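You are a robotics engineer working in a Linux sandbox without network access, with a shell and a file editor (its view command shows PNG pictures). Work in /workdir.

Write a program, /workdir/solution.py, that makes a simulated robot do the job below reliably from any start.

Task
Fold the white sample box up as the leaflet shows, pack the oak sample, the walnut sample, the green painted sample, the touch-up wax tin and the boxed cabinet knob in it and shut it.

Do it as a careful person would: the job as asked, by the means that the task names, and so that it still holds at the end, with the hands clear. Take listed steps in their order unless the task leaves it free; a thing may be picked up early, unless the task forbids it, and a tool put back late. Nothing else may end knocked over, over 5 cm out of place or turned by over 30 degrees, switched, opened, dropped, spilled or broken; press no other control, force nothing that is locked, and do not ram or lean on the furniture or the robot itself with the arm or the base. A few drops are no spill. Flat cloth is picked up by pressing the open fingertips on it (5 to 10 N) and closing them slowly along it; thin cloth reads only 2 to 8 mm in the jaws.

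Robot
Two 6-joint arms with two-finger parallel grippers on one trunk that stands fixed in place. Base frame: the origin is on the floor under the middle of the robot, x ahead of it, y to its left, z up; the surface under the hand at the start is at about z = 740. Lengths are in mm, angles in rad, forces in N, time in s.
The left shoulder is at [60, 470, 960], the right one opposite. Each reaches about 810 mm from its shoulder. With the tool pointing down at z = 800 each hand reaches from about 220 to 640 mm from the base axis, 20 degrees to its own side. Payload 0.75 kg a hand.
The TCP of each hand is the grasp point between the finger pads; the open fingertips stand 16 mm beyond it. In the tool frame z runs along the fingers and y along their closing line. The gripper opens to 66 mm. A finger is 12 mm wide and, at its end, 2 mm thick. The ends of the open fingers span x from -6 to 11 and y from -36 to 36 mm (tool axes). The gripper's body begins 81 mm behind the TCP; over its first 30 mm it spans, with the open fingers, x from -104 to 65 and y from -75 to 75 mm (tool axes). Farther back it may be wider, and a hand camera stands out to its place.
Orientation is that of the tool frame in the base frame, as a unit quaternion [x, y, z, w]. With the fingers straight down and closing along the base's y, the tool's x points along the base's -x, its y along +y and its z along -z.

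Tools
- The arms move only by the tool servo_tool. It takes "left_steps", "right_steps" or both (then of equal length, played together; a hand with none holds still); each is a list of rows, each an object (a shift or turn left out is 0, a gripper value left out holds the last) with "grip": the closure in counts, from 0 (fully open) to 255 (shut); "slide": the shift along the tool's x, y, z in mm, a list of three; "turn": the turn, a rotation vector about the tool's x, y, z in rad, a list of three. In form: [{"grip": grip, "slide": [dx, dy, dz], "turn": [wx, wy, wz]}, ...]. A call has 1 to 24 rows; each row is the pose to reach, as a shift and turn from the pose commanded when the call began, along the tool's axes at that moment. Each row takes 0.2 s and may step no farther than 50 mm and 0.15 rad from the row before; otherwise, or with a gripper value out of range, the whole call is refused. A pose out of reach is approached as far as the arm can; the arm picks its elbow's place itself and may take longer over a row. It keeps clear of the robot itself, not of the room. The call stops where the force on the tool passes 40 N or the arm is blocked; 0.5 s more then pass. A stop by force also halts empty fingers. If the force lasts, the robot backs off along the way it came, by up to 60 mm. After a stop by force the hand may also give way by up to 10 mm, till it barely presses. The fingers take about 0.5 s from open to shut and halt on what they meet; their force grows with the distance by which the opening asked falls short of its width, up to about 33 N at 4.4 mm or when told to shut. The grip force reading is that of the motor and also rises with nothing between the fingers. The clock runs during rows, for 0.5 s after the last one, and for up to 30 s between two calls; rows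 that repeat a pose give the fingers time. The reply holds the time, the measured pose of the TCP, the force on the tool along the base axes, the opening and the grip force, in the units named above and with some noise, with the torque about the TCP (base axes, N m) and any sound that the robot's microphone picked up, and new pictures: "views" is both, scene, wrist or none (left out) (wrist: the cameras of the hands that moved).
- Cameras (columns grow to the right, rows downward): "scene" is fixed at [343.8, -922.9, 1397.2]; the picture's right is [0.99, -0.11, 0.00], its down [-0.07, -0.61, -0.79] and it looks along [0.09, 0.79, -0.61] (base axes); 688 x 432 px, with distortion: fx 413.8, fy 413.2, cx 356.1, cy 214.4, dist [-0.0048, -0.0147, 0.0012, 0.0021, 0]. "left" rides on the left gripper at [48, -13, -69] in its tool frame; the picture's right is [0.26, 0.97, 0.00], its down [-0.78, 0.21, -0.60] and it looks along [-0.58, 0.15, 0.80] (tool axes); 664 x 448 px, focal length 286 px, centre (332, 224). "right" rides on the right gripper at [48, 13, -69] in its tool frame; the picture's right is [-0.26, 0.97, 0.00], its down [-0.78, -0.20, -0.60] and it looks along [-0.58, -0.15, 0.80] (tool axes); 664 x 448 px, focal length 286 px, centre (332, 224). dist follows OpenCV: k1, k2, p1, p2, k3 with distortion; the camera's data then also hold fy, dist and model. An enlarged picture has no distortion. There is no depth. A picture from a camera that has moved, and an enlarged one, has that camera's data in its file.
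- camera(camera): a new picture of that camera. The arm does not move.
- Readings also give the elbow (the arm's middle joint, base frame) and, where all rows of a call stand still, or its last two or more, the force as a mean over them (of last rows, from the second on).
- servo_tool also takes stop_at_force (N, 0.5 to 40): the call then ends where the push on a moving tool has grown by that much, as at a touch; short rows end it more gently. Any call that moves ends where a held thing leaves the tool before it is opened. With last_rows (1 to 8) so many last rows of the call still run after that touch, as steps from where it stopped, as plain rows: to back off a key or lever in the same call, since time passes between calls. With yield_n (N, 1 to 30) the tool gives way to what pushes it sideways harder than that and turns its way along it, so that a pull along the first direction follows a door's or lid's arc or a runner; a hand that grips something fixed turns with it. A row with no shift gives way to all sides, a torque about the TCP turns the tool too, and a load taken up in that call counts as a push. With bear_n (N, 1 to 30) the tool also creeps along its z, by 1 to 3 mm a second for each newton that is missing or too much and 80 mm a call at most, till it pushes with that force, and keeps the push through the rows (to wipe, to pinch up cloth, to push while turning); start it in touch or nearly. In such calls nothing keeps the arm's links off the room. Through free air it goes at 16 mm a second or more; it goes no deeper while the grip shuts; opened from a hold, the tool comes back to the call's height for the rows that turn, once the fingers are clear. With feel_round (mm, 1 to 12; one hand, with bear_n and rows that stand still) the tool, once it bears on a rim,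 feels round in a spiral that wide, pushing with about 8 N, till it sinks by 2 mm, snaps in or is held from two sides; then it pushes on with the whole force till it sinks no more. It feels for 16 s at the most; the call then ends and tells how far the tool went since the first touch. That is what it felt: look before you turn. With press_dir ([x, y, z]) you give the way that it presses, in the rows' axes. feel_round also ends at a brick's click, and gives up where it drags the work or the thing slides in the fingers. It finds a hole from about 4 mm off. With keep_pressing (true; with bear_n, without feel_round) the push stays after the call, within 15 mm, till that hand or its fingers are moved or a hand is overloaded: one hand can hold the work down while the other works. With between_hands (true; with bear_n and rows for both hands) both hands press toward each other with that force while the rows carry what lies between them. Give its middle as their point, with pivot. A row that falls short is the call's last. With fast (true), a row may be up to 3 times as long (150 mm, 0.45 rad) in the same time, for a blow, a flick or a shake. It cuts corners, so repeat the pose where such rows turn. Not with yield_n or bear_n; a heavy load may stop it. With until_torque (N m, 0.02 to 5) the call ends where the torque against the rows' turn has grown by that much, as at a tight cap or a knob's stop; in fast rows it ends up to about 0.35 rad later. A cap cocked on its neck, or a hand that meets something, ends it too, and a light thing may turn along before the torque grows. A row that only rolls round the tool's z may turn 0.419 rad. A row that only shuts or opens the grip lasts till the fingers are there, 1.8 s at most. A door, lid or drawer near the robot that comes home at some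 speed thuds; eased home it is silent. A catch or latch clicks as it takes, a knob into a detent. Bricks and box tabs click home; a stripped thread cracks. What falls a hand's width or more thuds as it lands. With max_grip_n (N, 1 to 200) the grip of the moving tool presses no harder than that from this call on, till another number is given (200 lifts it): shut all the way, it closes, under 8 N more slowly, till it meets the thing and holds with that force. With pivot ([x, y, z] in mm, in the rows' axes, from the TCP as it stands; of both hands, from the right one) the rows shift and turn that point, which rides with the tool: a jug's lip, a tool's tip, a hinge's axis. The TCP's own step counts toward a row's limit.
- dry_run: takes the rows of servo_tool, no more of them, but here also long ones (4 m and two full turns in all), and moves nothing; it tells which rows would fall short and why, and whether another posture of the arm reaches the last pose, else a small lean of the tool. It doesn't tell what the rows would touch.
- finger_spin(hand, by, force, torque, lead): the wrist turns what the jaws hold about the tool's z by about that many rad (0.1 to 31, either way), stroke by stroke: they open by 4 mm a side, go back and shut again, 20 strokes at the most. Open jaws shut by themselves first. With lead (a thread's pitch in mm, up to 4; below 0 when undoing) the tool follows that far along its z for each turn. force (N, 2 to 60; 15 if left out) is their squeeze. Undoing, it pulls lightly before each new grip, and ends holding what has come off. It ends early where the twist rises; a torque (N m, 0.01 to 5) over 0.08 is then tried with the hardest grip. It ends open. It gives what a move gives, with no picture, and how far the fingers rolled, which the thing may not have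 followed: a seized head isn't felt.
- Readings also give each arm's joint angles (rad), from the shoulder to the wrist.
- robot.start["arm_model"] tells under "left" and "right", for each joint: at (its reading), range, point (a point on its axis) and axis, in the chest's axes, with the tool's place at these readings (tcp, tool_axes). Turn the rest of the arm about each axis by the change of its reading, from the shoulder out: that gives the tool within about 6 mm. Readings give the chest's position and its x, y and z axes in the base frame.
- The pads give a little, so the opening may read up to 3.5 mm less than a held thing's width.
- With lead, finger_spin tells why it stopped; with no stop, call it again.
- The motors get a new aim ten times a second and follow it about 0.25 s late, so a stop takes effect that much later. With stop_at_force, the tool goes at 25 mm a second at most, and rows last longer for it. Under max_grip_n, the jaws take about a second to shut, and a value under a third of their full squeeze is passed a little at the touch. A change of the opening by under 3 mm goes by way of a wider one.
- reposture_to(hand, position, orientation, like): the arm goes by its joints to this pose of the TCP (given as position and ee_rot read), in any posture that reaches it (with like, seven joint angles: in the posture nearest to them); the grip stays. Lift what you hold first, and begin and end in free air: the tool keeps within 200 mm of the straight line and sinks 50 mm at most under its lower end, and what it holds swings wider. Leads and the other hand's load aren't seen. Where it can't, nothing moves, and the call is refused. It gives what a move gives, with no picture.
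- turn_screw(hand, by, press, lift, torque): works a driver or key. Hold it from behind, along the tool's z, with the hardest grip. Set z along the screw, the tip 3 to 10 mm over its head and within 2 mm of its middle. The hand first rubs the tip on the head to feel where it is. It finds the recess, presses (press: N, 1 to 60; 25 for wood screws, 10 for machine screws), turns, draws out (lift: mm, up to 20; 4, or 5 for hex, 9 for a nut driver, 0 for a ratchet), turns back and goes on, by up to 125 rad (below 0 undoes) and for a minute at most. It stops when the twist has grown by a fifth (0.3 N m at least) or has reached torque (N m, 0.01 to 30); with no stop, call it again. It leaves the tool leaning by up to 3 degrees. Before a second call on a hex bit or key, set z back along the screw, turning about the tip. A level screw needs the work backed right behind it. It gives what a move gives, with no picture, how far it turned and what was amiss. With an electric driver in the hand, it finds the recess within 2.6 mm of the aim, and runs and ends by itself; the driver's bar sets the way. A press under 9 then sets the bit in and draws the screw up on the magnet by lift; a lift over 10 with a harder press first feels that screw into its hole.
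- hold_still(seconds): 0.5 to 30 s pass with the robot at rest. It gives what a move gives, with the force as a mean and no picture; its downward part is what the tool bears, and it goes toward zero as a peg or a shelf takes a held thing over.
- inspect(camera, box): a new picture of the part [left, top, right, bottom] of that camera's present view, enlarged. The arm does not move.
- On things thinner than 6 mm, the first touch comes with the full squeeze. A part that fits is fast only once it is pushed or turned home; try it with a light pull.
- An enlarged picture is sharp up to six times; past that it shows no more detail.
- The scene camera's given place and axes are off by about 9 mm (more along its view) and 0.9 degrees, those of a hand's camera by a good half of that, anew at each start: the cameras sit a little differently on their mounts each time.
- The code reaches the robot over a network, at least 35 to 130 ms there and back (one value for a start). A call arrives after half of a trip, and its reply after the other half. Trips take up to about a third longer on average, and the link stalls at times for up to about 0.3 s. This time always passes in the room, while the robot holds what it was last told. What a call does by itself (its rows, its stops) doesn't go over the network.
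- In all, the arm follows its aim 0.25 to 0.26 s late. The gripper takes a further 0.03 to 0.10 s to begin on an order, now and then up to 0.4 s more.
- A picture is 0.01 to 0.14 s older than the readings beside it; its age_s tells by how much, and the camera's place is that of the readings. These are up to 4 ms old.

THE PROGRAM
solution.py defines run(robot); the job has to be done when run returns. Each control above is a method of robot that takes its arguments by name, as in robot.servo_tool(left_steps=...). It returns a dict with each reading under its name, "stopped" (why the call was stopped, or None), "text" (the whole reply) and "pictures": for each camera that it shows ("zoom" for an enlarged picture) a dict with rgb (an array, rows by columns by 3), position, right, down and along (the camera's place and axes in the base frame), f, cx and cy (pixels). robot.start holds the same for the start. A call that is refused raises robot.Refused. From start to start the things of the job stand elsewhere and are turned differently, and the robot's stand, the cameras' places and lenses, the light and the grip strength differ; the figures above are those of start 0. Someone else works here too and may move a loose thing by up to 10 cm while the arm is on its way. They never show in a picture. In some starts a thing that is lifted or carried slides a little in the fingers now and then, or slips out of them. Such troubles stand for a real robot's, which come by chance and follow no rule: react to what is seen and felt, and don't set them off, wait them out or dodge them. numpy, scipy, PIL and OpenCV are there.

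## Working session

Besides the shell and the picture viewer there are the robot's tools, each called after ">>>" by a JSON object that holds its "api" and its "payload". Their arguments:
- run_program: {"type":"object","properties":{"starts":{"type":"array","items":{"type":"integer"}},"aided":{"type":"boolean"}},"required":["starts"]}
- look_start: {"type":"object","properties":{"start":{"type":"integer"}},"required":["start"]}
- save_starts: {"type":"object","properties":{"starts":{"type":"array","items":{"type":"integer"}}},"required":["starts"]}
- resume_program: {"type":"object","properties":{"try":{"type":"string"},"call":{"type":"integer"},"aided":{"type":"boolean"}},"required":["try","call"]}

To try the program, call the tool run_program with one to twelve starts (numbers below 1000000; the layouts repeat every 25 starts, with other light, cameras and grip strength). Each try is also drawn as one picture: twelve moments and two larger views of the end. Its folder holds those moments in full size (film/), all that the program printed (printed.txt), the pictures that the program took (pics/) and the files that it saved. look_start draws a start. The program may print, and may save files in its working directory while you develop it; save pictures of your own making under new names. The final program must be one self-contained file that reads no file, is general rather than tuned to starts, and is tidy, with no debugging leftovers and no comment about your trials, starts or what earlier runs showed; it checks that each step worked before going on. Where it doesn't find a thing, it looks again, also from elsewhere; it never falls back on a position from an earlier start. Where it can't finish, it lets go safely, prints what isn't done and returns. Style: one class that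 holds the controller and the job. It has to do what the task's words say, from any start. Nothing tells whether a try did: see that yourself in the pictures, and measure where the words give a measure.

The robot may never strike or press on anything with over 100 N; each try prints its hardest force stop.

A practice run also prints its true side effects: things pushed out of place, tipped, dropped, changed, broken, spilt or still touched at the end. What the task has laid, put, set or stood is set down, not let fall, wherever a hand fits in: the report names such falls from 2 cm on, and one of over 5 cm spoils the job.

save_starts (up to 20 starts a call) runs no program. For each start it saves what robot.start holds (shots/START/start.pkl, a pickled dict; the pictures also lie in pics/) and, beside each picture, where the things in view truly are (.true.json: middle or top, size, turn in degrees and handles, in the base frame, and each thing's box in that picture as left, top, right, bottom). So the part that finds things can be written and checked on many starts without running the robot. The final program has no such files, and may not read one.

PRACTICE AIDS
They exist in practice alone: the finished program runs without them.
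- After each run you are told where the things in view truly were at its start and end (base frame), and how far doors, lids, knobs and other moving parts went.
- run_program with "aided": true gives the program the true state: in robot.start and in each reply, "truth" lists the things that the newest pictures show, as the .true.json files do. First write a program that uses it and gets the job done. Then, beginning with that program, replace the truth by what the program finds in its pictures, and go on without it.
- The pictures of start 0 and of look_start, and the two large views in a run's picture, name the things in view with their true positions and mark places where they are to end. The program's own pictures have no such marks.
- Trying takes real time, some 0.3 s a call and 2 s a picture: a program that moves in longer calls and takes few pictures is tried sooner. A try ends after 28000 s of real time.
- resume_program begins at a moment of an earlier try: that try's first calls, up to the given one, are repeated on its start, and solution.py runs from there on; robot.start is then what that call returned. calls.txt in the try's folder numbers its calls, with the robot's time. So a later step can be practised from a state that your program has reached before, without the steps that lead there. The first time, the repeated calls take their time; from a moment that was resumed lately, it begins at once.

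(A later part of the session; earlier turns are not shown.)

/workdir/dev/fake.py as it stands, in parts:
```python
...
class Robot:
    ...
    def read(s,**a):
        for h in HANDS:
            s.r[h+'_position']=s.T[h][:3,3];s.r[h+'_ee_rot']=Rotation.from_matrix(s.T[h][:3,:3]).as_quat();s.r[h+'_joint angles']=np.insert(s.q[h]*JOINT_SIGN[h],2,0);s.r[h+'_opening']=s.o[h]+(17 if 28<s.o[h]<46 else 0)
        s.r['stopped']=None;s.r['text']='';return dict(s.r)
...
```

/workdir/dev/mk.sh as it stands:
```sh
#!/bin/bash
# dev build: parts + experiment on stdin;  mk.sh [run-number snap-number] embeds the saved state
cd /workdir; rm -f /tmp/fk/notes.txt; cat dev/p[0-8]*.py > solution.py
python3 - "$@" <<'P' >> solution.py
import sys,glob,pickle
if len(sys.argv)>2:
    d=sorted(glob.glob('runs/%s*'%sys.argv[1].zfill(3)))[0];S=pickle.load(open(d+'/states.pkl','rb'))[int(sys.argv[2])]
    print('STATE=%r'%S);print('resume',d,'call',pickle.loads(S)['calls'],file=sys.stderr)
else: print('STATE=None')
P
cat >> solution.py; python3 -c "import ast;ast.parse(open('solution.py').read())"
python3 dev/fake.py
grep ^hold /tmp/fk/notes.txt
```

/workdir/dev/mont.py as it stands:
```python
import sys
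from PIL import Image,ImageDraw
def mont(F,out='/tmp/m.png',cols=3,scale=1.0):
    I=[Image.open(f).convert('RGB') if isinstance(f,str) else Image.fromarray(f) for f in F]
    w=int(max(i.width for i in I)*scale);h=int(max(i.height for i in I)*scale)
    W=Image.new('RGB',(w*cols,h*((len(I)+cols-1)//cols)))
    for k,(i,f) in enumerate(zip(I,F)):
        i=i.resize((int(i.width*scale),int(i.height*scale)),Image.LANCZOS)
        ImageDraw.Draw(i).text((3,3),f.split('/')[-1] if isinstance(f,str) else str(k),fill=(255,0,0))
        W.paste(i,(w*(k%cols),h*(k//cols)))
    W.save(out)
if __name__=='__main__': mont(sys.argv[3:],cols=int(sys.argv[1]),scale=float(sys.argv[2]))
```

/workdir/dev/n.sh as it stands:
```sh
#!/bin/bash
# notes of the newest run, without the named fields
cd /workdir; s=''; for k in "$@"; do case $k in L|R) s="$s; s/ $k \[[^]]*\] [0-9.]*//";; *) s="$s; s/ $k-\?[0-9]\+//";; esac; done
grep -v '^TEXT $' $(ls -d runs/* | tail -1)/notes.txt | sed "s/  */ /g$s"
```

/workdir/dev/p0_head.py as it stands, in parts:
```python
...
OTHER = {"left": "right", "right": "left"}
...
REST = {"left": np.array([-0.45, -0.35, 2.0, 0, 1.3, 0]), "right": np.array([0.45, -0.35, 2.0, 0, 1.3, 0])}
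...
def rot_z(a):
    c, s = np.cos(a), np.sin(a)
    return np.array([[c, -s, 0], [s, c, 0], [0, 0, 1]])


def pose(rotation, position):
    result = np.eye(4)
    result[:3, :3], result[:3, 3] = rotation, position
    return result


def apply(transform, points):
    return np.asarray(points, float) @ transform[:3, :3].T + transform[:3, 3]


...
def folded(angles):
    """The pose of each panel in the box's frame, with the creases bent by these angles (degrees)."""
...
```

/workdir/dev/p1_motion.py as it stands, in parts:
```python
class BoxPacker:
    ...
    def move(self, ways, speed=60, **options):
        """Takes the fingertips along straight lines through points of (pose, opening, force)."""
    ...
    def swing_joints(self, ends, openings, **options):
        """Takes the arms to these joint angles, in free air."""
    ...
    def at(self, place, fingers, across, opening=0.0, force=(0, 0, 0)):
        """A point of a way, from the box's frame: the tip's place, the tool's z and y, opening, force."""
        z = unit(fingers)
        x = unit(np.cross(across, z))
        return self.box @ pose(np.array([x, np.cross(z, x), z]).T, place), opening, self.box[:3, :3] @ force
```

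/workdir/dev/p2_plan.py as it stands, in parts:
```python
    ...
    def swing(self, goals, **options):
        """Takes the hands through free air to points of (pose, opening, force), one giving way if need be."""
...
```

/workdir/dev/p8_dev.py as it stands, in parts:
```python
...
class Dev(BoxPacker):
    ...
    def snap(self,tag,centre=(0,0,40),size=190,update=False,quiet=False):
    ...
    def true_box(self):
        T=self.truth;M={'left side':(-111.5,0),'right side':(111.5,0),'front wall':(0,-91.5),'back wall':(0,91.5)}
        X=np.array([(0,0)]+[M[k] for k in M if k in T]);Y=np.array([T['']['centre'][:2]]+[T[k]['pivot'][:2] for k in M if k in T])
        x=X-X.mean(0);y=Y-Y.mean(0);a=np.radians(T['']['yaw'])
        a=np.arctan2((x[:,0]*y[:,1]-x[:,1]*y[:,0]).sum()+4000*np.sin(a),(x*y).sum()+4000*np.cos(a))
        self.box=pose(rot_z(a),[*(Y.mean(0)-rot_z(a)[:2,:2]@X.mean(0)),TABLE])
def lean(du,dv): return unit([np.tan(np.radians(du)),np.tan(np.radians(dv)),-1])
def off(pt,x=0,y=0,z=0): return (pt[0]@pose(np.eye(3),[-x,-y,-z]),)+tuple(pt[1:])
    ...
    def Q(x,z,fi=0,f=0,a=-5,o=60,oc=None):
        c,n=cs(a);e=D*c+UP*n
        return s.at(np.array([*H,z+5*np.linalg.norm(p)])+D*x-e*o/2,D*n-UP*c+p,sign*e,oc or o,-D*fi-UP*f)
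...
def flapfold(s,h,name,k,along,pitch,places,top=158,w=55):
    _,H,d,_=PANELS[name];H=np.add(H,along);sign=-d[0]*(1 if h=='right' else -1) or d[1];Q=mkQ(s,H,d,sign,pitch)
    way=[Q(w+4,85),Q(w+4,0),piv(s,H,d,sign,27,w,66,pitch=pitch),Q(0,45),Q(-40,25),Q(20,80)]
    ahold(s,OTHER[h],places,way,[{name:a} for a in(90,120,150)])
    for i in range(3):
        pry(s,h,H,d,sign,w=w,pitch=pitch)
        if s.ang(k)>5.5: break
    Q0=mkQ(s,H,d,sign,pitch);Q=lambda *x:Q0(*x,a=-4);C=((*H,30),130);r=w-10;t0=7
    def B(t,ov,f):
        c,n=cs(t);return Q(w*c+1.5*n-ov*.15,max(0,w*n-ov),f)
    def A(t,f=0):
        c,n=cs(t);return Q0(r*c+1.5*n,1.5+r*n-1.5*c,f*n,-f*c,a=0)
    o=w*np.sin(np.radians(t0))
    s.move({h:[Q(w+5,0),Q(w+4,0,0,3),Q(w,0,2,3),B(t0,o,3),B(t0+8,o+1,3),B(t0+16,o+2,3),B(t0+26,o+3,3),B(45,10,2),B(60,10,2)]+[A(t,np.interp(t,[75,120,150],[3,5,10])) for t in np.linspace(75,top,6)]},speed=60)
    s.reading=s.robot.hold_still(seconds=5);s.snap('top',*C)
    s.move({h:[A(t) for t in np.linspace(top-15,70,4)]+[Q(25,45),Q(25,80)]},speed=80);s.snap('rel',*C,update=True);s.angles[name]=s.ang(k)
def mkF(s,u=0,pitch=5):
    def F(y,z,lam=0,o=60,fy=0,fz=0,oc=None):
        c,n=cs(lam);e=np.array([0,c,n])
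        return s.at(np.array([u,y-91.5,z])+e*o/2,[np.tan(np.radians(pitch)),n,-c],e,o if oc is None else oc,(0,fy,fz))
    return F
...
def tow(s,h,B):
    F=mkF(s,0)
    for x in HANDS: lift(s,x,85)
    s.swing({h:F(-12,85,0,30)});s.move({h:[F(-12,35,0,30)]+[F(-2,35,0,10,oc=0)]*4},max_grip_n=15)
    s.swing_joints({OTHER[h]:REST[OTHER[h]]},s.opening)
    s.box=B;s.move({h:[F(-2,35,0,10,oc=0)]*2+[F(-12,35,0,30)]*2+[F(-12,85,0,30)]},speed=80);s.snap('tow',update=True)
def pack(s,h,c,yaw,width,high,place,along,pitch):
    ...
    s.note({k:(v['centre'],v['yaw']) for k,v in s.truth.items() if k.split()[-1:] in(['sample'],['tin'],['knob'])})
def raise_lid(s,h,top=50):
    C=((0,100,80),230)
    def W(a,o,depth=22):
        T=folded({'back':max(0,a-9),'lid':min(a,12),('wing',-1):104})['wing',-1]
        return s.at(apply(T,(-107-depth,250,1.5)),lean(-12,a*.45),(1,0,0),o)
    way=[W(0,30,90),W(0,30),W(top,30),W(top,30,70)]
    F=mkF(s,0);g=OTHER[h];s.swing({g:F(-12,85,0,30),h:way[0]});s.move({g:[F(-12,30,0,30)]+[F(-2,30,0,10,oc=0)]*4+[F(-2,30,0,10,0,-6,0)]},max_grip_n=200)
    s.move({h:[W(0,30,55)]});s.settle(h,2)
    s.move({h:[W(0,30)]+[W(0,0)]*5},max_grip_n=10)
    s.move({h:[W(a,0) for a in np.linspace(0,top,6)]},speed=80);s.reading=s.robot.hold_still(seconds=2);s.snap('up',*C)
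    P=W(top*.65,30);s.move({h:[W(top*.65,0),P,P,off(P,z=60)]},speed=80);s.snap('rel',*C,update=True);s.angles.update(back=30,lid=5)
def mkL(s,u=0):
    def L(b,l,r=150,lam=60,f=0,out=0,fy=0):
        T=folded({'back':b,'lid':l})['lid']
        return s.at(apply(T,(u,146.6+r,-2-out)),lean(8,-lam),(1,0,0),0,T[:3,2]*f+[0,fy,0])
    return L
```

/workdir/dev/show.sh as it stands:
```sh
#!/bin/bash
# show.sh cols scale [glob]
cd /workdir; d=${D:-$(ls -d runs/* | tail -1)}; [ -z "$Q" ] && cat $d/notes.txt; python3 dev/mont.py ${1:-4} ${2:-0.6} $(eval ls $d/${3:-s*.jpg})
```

```bash
cd /workdir; dev/n.sh R LBE RBE LFE RFE FW WT IW; Q=1 dev/show.sh 4 0.45
```

```text
[ 0.3 377.9 131.5] [4.8, -2.0, -1.7] [0.14, 0.066, 0.0, 2.22, 0.613, 0.792, -1.941]
[ -1.7 368.2 70.1] [1.9, -1.1, 2.2] [0.068, 0.293, 0.0, 2.281, 1.011, 0.761, -2.417]
[ -0.9 355.4 33.9] [-4.5, -0.8, 3.2] [0.065, 0.456, 0.0, 2.267, 1.204, 0.785, -2.651]
[ -1. 347.2 10.3] [-3.5, 0.8, 3.9] [0.089, 0.539, 0.0, 2.253, 1.293, 0.764, -2.742]
67 low t510 L [ -1. 347.2 10.3] 0.0 | [[391, -39, 741], 0, 0] LS90 RS89 LID-3 LW101 FLAP101
68 22 t513 L [ 0.5 269.5 68.1] 0.0 | [[396, -47, 741], -1, 0] RS89 LID2 LW101 RW101 FLAP101
69 60 t515 L [ 0.3 171.8 182.4] 0.0 | [[396, -47, 741], -1, 0] RS89 LID11 LW101 RW101 FLAP101
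70 90 t521 L [ -0.9 20.6 196.4] 0.0 | [[396, -47, 741], -1, 0] RS89 LID24 LW101 RW101 FLAP101
71 stop t524 L [ -5.5 27.5 196.7] 0.0 | [[396, -48, 741], -1, 0] RS89 LID24 LW101 RW101 FLAP93
72 l50 t526 L [ -2.4 -25.2 160.1] 0.0 | [[397, -51, 741], -1, 0] LS90 LID48 LW101 RW101 FLAP93
73 l65 t527 L [ -1.1 -48.1 127.1] 0.0 | [[397, -51, 741], -1, 0] LS90 LID63 LW101 RW101 FLAP93
74 l75 t528 L [ -0.1 -57.7 103.4] 0.0 | [[397, -51, 741], -1, 0] LS90 LID73 LW101 RW101 FLAP93
75 l85 t529 L [ 7.9 -65.8 101.4] 0.0 | [[407, -57, 742], -3, 0] LS90 LID74 LW101 RW101 FLAP94
76 l92 t531 L [ 12.4 -70.4 101.2] 0.0 | [[412, -61, 742], -4, 1] LS90 LID73 LW101 RW101 FLAP95
77 press t537 L [ 12.6 -68.4 100.8] 0.0 | [[412, -61, 741], -4, 0] LS90 LID74 LW101 RW101 FLAP94
78 free t540 L [ 0.6 -24.6 157.9] 0.0 | [[408, -52, 741], -6, 0] RS90 LID58 LW101 RW101 FLAP89
```

View /tmp/m.png

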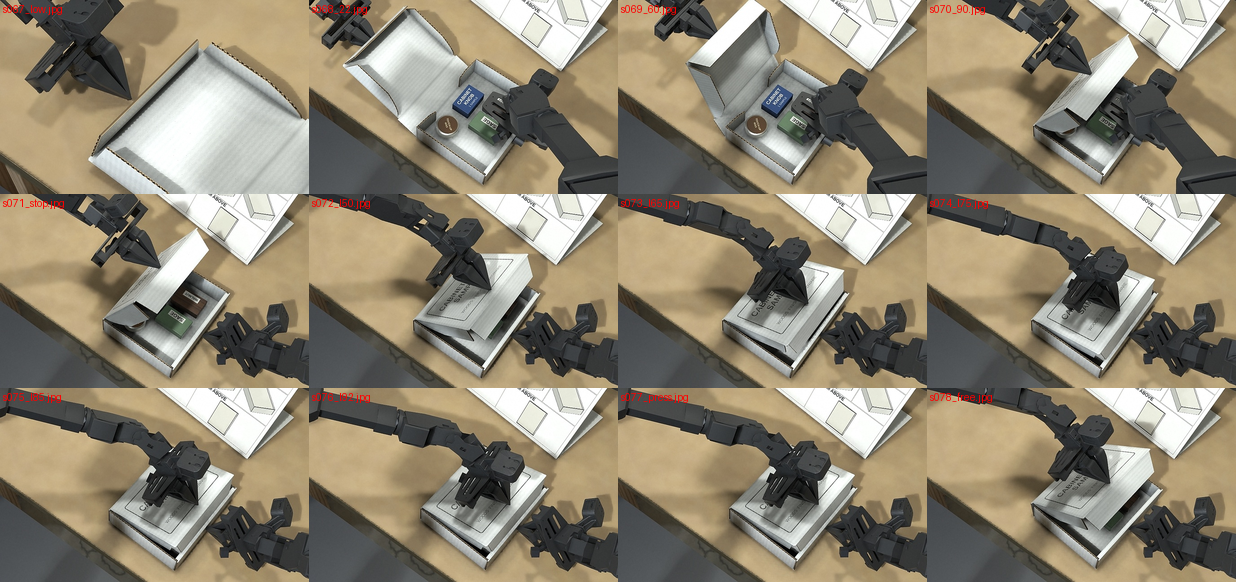

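```bash
cd /workdir; dev/mk.sh 58 73 <<'E'
def run(robot):
    s=Dev(robot);s.robot.calls-=2;h='left';g='right';C=((0,0,60),170);L=mkL(s);F=mkF(s,0);s.true_box()
    def K(l,a,r=36,f=0):
        T=folded({'back':90,'lid':l,'flap':a})['flap']
        return s.at(apply(T,(0,319.7+r,-2)),lean(5,65),(0,1,1),0,T[:3,2]*f)
    s.move({g:[F(-30,50,50,0),K(63,60),K(63,100),K(63,120,f=1),K(63,120,f=1)]},speed=80);s.snap('flap',*C)
    s.move({g:[K(63,70),F(-30,50,50,0),F(-6,42,50,0)]},speed=80);s.snap('flap',*C)
    for l in(72,78,85,92):
        s.move({h:[L(90,l,155,lam=70-(l-28)*.5,f=1.5)]},speed=60);s.snap('l%d'%l,*C)
    s.move({h:[L(90,90,155,lam=40,f=6)]*3},speed=60);s.reading=s.robot.hold_still(seconds=5);s.snap('press',*C)
    s.move({h:[L(90,90,155,lam=40),L(90,50,155,lam=50)]},speed=60);s.snap('free',*C)
    s.reading=s.robot.hold_still(seconds=20);s.snap('later',*C)
E
grep inspect runs/058*/calls.txt | tail -6 | head -1
```

```text
fake ok
snap:hands/slab/low 0:21/103/52
276 527.4 s inspectresume runs/058_start13 call 277
```

```bash
cd /workdir; tail -22 runs/058*/calls.txt
```

```text
266 515.2 s servo_tool
267 515.2 s inspect
268 517.4 s servo_tool
269 521.0 s hold_still
270 521.0 s inspect
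271 524.4 s servo_tool
272 524.4 s inspect
273 526.0 s servo_tool
274 526.0 s inspect
275 527.3 s servo_tool
276 527.4 s inspect
277 528.4 s servo_tool
278 528.4 s inspect
279 529.4 s servo_tool
280 529.4 s inspect
281 530.6 s servo_tool
282 530.6 s inspect
283 531.8 s servo_tool
284 537.3 s hold_still
285 537.4 s inspect
286 540.0 s servo_tool
287 540.0 s inspect
```

```bash
cd /workdir; sed -i 's/s.robot.calls-=2/s.robot.calls-=1/' solution.py
```

```text
(no output)
```

>>> {"api": "resume_program", "payload": {"try": "058_start13", "call": 276, "aided": true}}

```text
start 13: the program ran to its end; ended at 567 s after 19 calls; force stops 0; side effects: none; picture: runs/059_start13/film.png
truly, at the start (base frame, mm): white sample box middle [402.0, -26.0, 741.0], turned 0.0 degrees; oak sample middle [318.0, -321.0, 749.0], turned 34.0 degrees; white sample box inside top [402.0, -24.0, 743.0], turned 0.0 degrees; walnut sample middle [674.0, -273.0, 749.0], turned -25.0 degrees; green painted sample middle [477.0, -297.0, 749.0], turned 20.0 degrees; touch-up wax tin middle [464.0, 543.0, 750.0], turned -27.0 degrees; boxed cabinet knob middle [399.0, 433.0, 752.0], turned 70.0 degrees; white sample box left front ear middle [263.0, -143.0, 741.0], turned to -0.0 degrees (shut 90.0, open 0.0); white sample box front wall middle [402.0, -145.0, 741.0], turned to -0.0 degrees (shut 90.0, open 0.0); white sample box wall top middle [402.0, -176.0, 741.0], turned to -0.0 degrees (shut 90.0, open 0.0); white sample box lid middle [402.0, 208.0, 741.0], turned to 0.0 degrees (shut 90.0, open 0.0); white sample box inner wall middle [402.0, -206.0, 741.0], turned to -0.0 degrees (shut 90.0, open 0.0); white sample box left lid wing middle [274.0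, 211.0, 741.0], turned to 0.0 degrees (shut 90.0, open 0.0); white sample box left side middle [263.0, -26.0, 741.0], turned to 0.0 degrees (shut 90.0, open 0.0); white sample box back wall middle [402.0, 94.0, 741.0], turned to -0.0 degrees (shut 90.0, open 0.0); white sample box lid flap middle [402.0, 317.0, 741.0], turned to 0.0 degrees (shut 90.0, open 0.0)
truly, at the end (base frame, mm): white sample box middle [397.0, -50.0, 741.0], turned -1.0 degrees; oak sample middle [334.0, -390.0, 749.0], turned 34.0 degrees; white sample box inside top [397.0, -48.0, 743.0], turned -1.0 degrees; walnut sample middle [459.0, -74.0, 752.0], turned 90.0 degrees; green painted sample middle [396.0, -74.0, 752.0], turned 88.0 degrees; touch-up wax tin middle [345.0, -2.0, 753.0], turned -128.0 degrees; boxed cabinet knob middle [426.0, -2.0, 755.0], turned 0.0 degrees; white sample box wall top middle [396.0, -138.0, 797.0], turned to 85.1 degrees (shut 90.0, open 0.0); white sample box front wall middle [396.0, -141.0, 769.0], turned to 89.5 degrees (shut 90.0, open 0.0); white sample box inner wall middle [396.0, -134.0, 770.0], turned to 94.2 degrees (shut 90.0, open 0.0); white sample box lid flap middle [396.0, -98.0, 881.0], turned to 100.9 degrees (shut 90.0, open 0.0); white sample box lid middle [397.0, -20.0, 849.0], turned to 59.8 degrees (shut 90.0, open 0.0); white sample box left front ear middle [314.0, -137.0, 769.0], turned to 89.6 degrees (shut 90.0, open 0.0); white sample box left lid wing middle [294.0, -34.0, 834.0], turned to 100.8 degrees (shut 90.0, open 0.0); white sample box right lid wing middle [500.0, -36.0, 834.0], turned to 101.0 degrees (shut 90.0, open 0.0); white sample box right side middle [508.0, -51.0, 769.0], turned to 89.5 degrees (shut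 90.0, open 0.0)
truly, parts that move: white sample box left front ear turns from 90 (shut) to 0 (open) degrees: -0 at the start, -0 to 90 on the way, 89.6 at the end; white sample box front wall turns from 90 (shut) to 0 (open) degrees: -0 at the start, -0 to 90.4 on the way, 89.5 at the end; white sample box wall top turns from 90 (shut) to 0 (open) degrees: -0 at the start, -0 to 85.1 on the way, 85.1 at the end; white sample box lid turns from 90 (shut) to 0 (open) degrees: 0 at the start, -3.2 to 92.7 on the way, 59.8 at the end; white sample box inner wall turns from 90 (shut) to 0 (open) degrees: -0 at the start, -0 to 95.5 on the way, 94.2 at the end; white sample box left lid wing turns from 90 (shut) to 0 (open) degrees: 0 at the start, 0 to 101.1 on the way, 100.8 at the end; white sample box left side turns from 90 (shut) to 0 (open) degrees: 0 at the start, 0 to 90.2 on the way, 90.2 at the end; white sample box back wall turns from 90 (shut) to 0 (open) degrees: -0 at the start, -0 to -0 on the way, -0 at the end
```

```bash
cd /workdir; dev/n.sh R LBE RBE LFE RFE FW WT IW; Q=1 dev/show.sh 3 0.5
```

```text
74 flap t530 L [ -2.2 -44.7 127.4] 0.0 | [[397, -51, 741], -1, 0] RS89 LID63 LW101 RW101 FLAP120
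75 flap t532 L [ -2.3 -44.9 127.7] 0.0 | [[397, -51, 741], -1, 0] LS90 LID63 LW101 RW101 FLAP101
76 l72 t533 L [ -0.9 -54.2 109.7] 0.0 | [[397, -51, 741], -1, 0] LS90 LID71 LW101 RW101 FLAP101
77 l78 t534 L [ -0.1 -59.2 95.6] 0.0 | [[397, -51, 741], -1, 0] LS90 LID77 LW101 RW101 FLAP101
78 l85 t535 L [ -0.1 -62.5 76.5] 0.0 | [[397, -51, 741], -1, 0] LS90 LID84 LW101 RW101 FLAP101
79 l92 t536 L [ -0. -63.4 57.9] 0.0 | [[397, -51, 741], -1, 0] LS90 LID91 LW101 RW101 FLAP101
80 press t543 L [ -3.2 -60.2 54.4] 0.0 | [[397, -50, 741], -1, 0] LS90 LID93 LW101 RW101 FLAP102
81 free t546 L [ 0.2 -24.2 158.2] 0.0 | [[397, -50, 741], -1, 0] RS90 LID60 LW101 RW101 FLAP101
82 later t566 L [ 0.1 -22.5 160.3] 0.0 | [[397, -50, 741], -1, 0] RS90 LID60 LW101 RW101 FLAP101
```

```bash
cd /workdir; python3 - <<'E'
p='dev/p8_dev.py';t=open(p).read()
a=t.index("def raise_lid");b=t.index("def mkL")
t=t[:a]+'''def raise_lid(s,h,top=60):
    C=((0,100,80),230);F=mkF(s,0);g=OTHER[h];L=mkL(s)
    def W(a,o,depth=28):
        T=folded({'back':max(0,a-9),'lid':min(a,12),'flap':66-a/5})['flap']
        return s.at(apply(T,(0,319.7+depth,1.5)),-T[:3,1],T[:3,2]*-1,o)
    s.swing({g:F(-12,85,0,30),h:W(0,36,95)});s.move({g:[F(-12,30,0,30)]+[F(-2,30,0,10,oc=0)]*4+[F(-2,30,0,10,0,-10,0)]},max_grip_n=200)
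    s.move({h:[W(0,36)]+[W(0,0)]*5},max_grip_n=12)
    s.move({h:[W(a,0) for a in np.linspace(0,top,6)]},speed=100);s.reading=s.robot.hold_still(seconds=3);s.snap('up',*C)
    P=W(25,36);s.move({h:[W(42,0),W(25,0),P,P,off(P,z=45)]},speed=100);s.snap('rel',*C,update=True);s.angles.update(back=25,lid=0)
    s.swing({h:L(25,0,260,lam=30)})
    s.move({h:[L(5,0,205,lam=50),L(5,0,150,lam=50),L(12,0,135,lam=65),L(22,0,135,lam=78)]+[L(b,10,145,lam=78,f=1) for b in(30,45,60,75,88)]},speed=100);s.snap('88',*C,update=True)
    s.move({g:[F(-2,30,0,10,oc=0)]+[F(-12,30,0,30)]*2+[F(-12,65,0,30),F(-50,70,30,0),F(-20,35,50,0),F(-6,30,50,0)]},speed=100);s.snap('stop',*C)
    s.move({h:[L(90,l,155,lam=70-(l-28)*.5,f=1.5) for l in(15,30,45,60,68)]},speed=80);s.reading=s.robot.hold_still(seconds=3);s.snap('l68',*C,update=True)
'''+t[b:]
t=t.replace("for t in np.linspace(top-15,70,4)]+[Q(25,45),Q(25,80)]},speed=80);s.snap('rel',*C,update=True);s.angles","for t in np.linspace(top-15,min(70,top/2),4)]+[Q(32,45),Q(32,80)]},speed=80);s.snap('rel',*C,update=True);s.angles")
open(p,'w').write(t)
E
dev/mk.sh 52 53 <<'E'
def run(robot):
    s=Dev(robot);s.robot.calls-=1
    flapfold(s,'left','flap','FLAP',(20,0),(0,0),[(u,v) for u in(-50,-20,0) for v in(190,210)],top=100,w=48.3)
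    tow(s,'right',pose(rot_z(0),[390,-35,740]))
    pack(s,'right',(318,-321),34,46,19,(-58,-22),(0,1),10)
    pack(s,'right',(674,-273),-25,46,19,(58,-22),(0,1),30)
    pack(s,'right',(477,-297),20,46,19,(0,-22),(0,1),10)
    s.swing_joints({'right':REST['right']},s.opening)
    pack(s,'left',(399,433),70,44,24,(28,48),(1,0),10)
    pack(s,'left',(464,543),10,51,20,(-52,48),(0,-1),10)
    raise_lid(s,'left')
E
```

```text
fake ok
snap:hands/slab/low 
hold right margin 21 score 31 (-50, 190) [ 0.7  0.4 -1. ] [-0.8 -0.5  0. ]resume runs/052_start13 call 180
```

```bash
cd /workdir; ls; ls dev; wc -l dev/*.py; cat dev/mk.sh; ls runs | tail -5
```

```text
dev
pics
runs
shots
solution.py
start0
blankposes.pkl
cal0.pkl
fake.py
items.pkl
kin.py
lib0.py
mk.sh
mont.py
n.sh
p0_head.py
p1_motion.py
p2_plan.py
p7_cal.py
p8_dev.py
show.sh
vis0.py
   49 dev/fake.py
   21 dev/kin.py
   49 dev/lib0.py
   12 dev/mont.py
  155 dev/p0_head.py
  174 dev/p1_motion.py
   82 dev/p2_plan.py
    2 dev/p7_cal.py
  216 dev/p8_dev.py
   58 dev/vis0.py
  818 total
#!/bin/bash
# dev build: parts + experiment on stdin;  mk.sh [run-number snap-number] embeds the saved state
cd /workdir; rm -f /tmp/fk/notes.txt; cat dev/p[0-8]*.py > solution.py
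python3 - "$@" <<'P' >> solution.py
import sys,glob,pickle
if len(sys.argv)>2:
    d=sorted(glob.glob('runs/%s*'%sys.argv[1].zfill(3)))[0];S=pickle.load(open(d+'/states.pkl','rb'))[int(sys.argv[2])]
    print('STATE=%r'%S);print('resume',d,'call',pickle.loads(S)['calls'],file=sys.stderr)
else: print('STATE=None')
P
cat >> solution.py; python3 -c "import ast;ast.parse(open('solution.py').read())"
python3 dev/fake.py
grep ^hold /tmp/fk/notes.txt
055_start13
056_start13
057_start13
058_start13
059_start13
```

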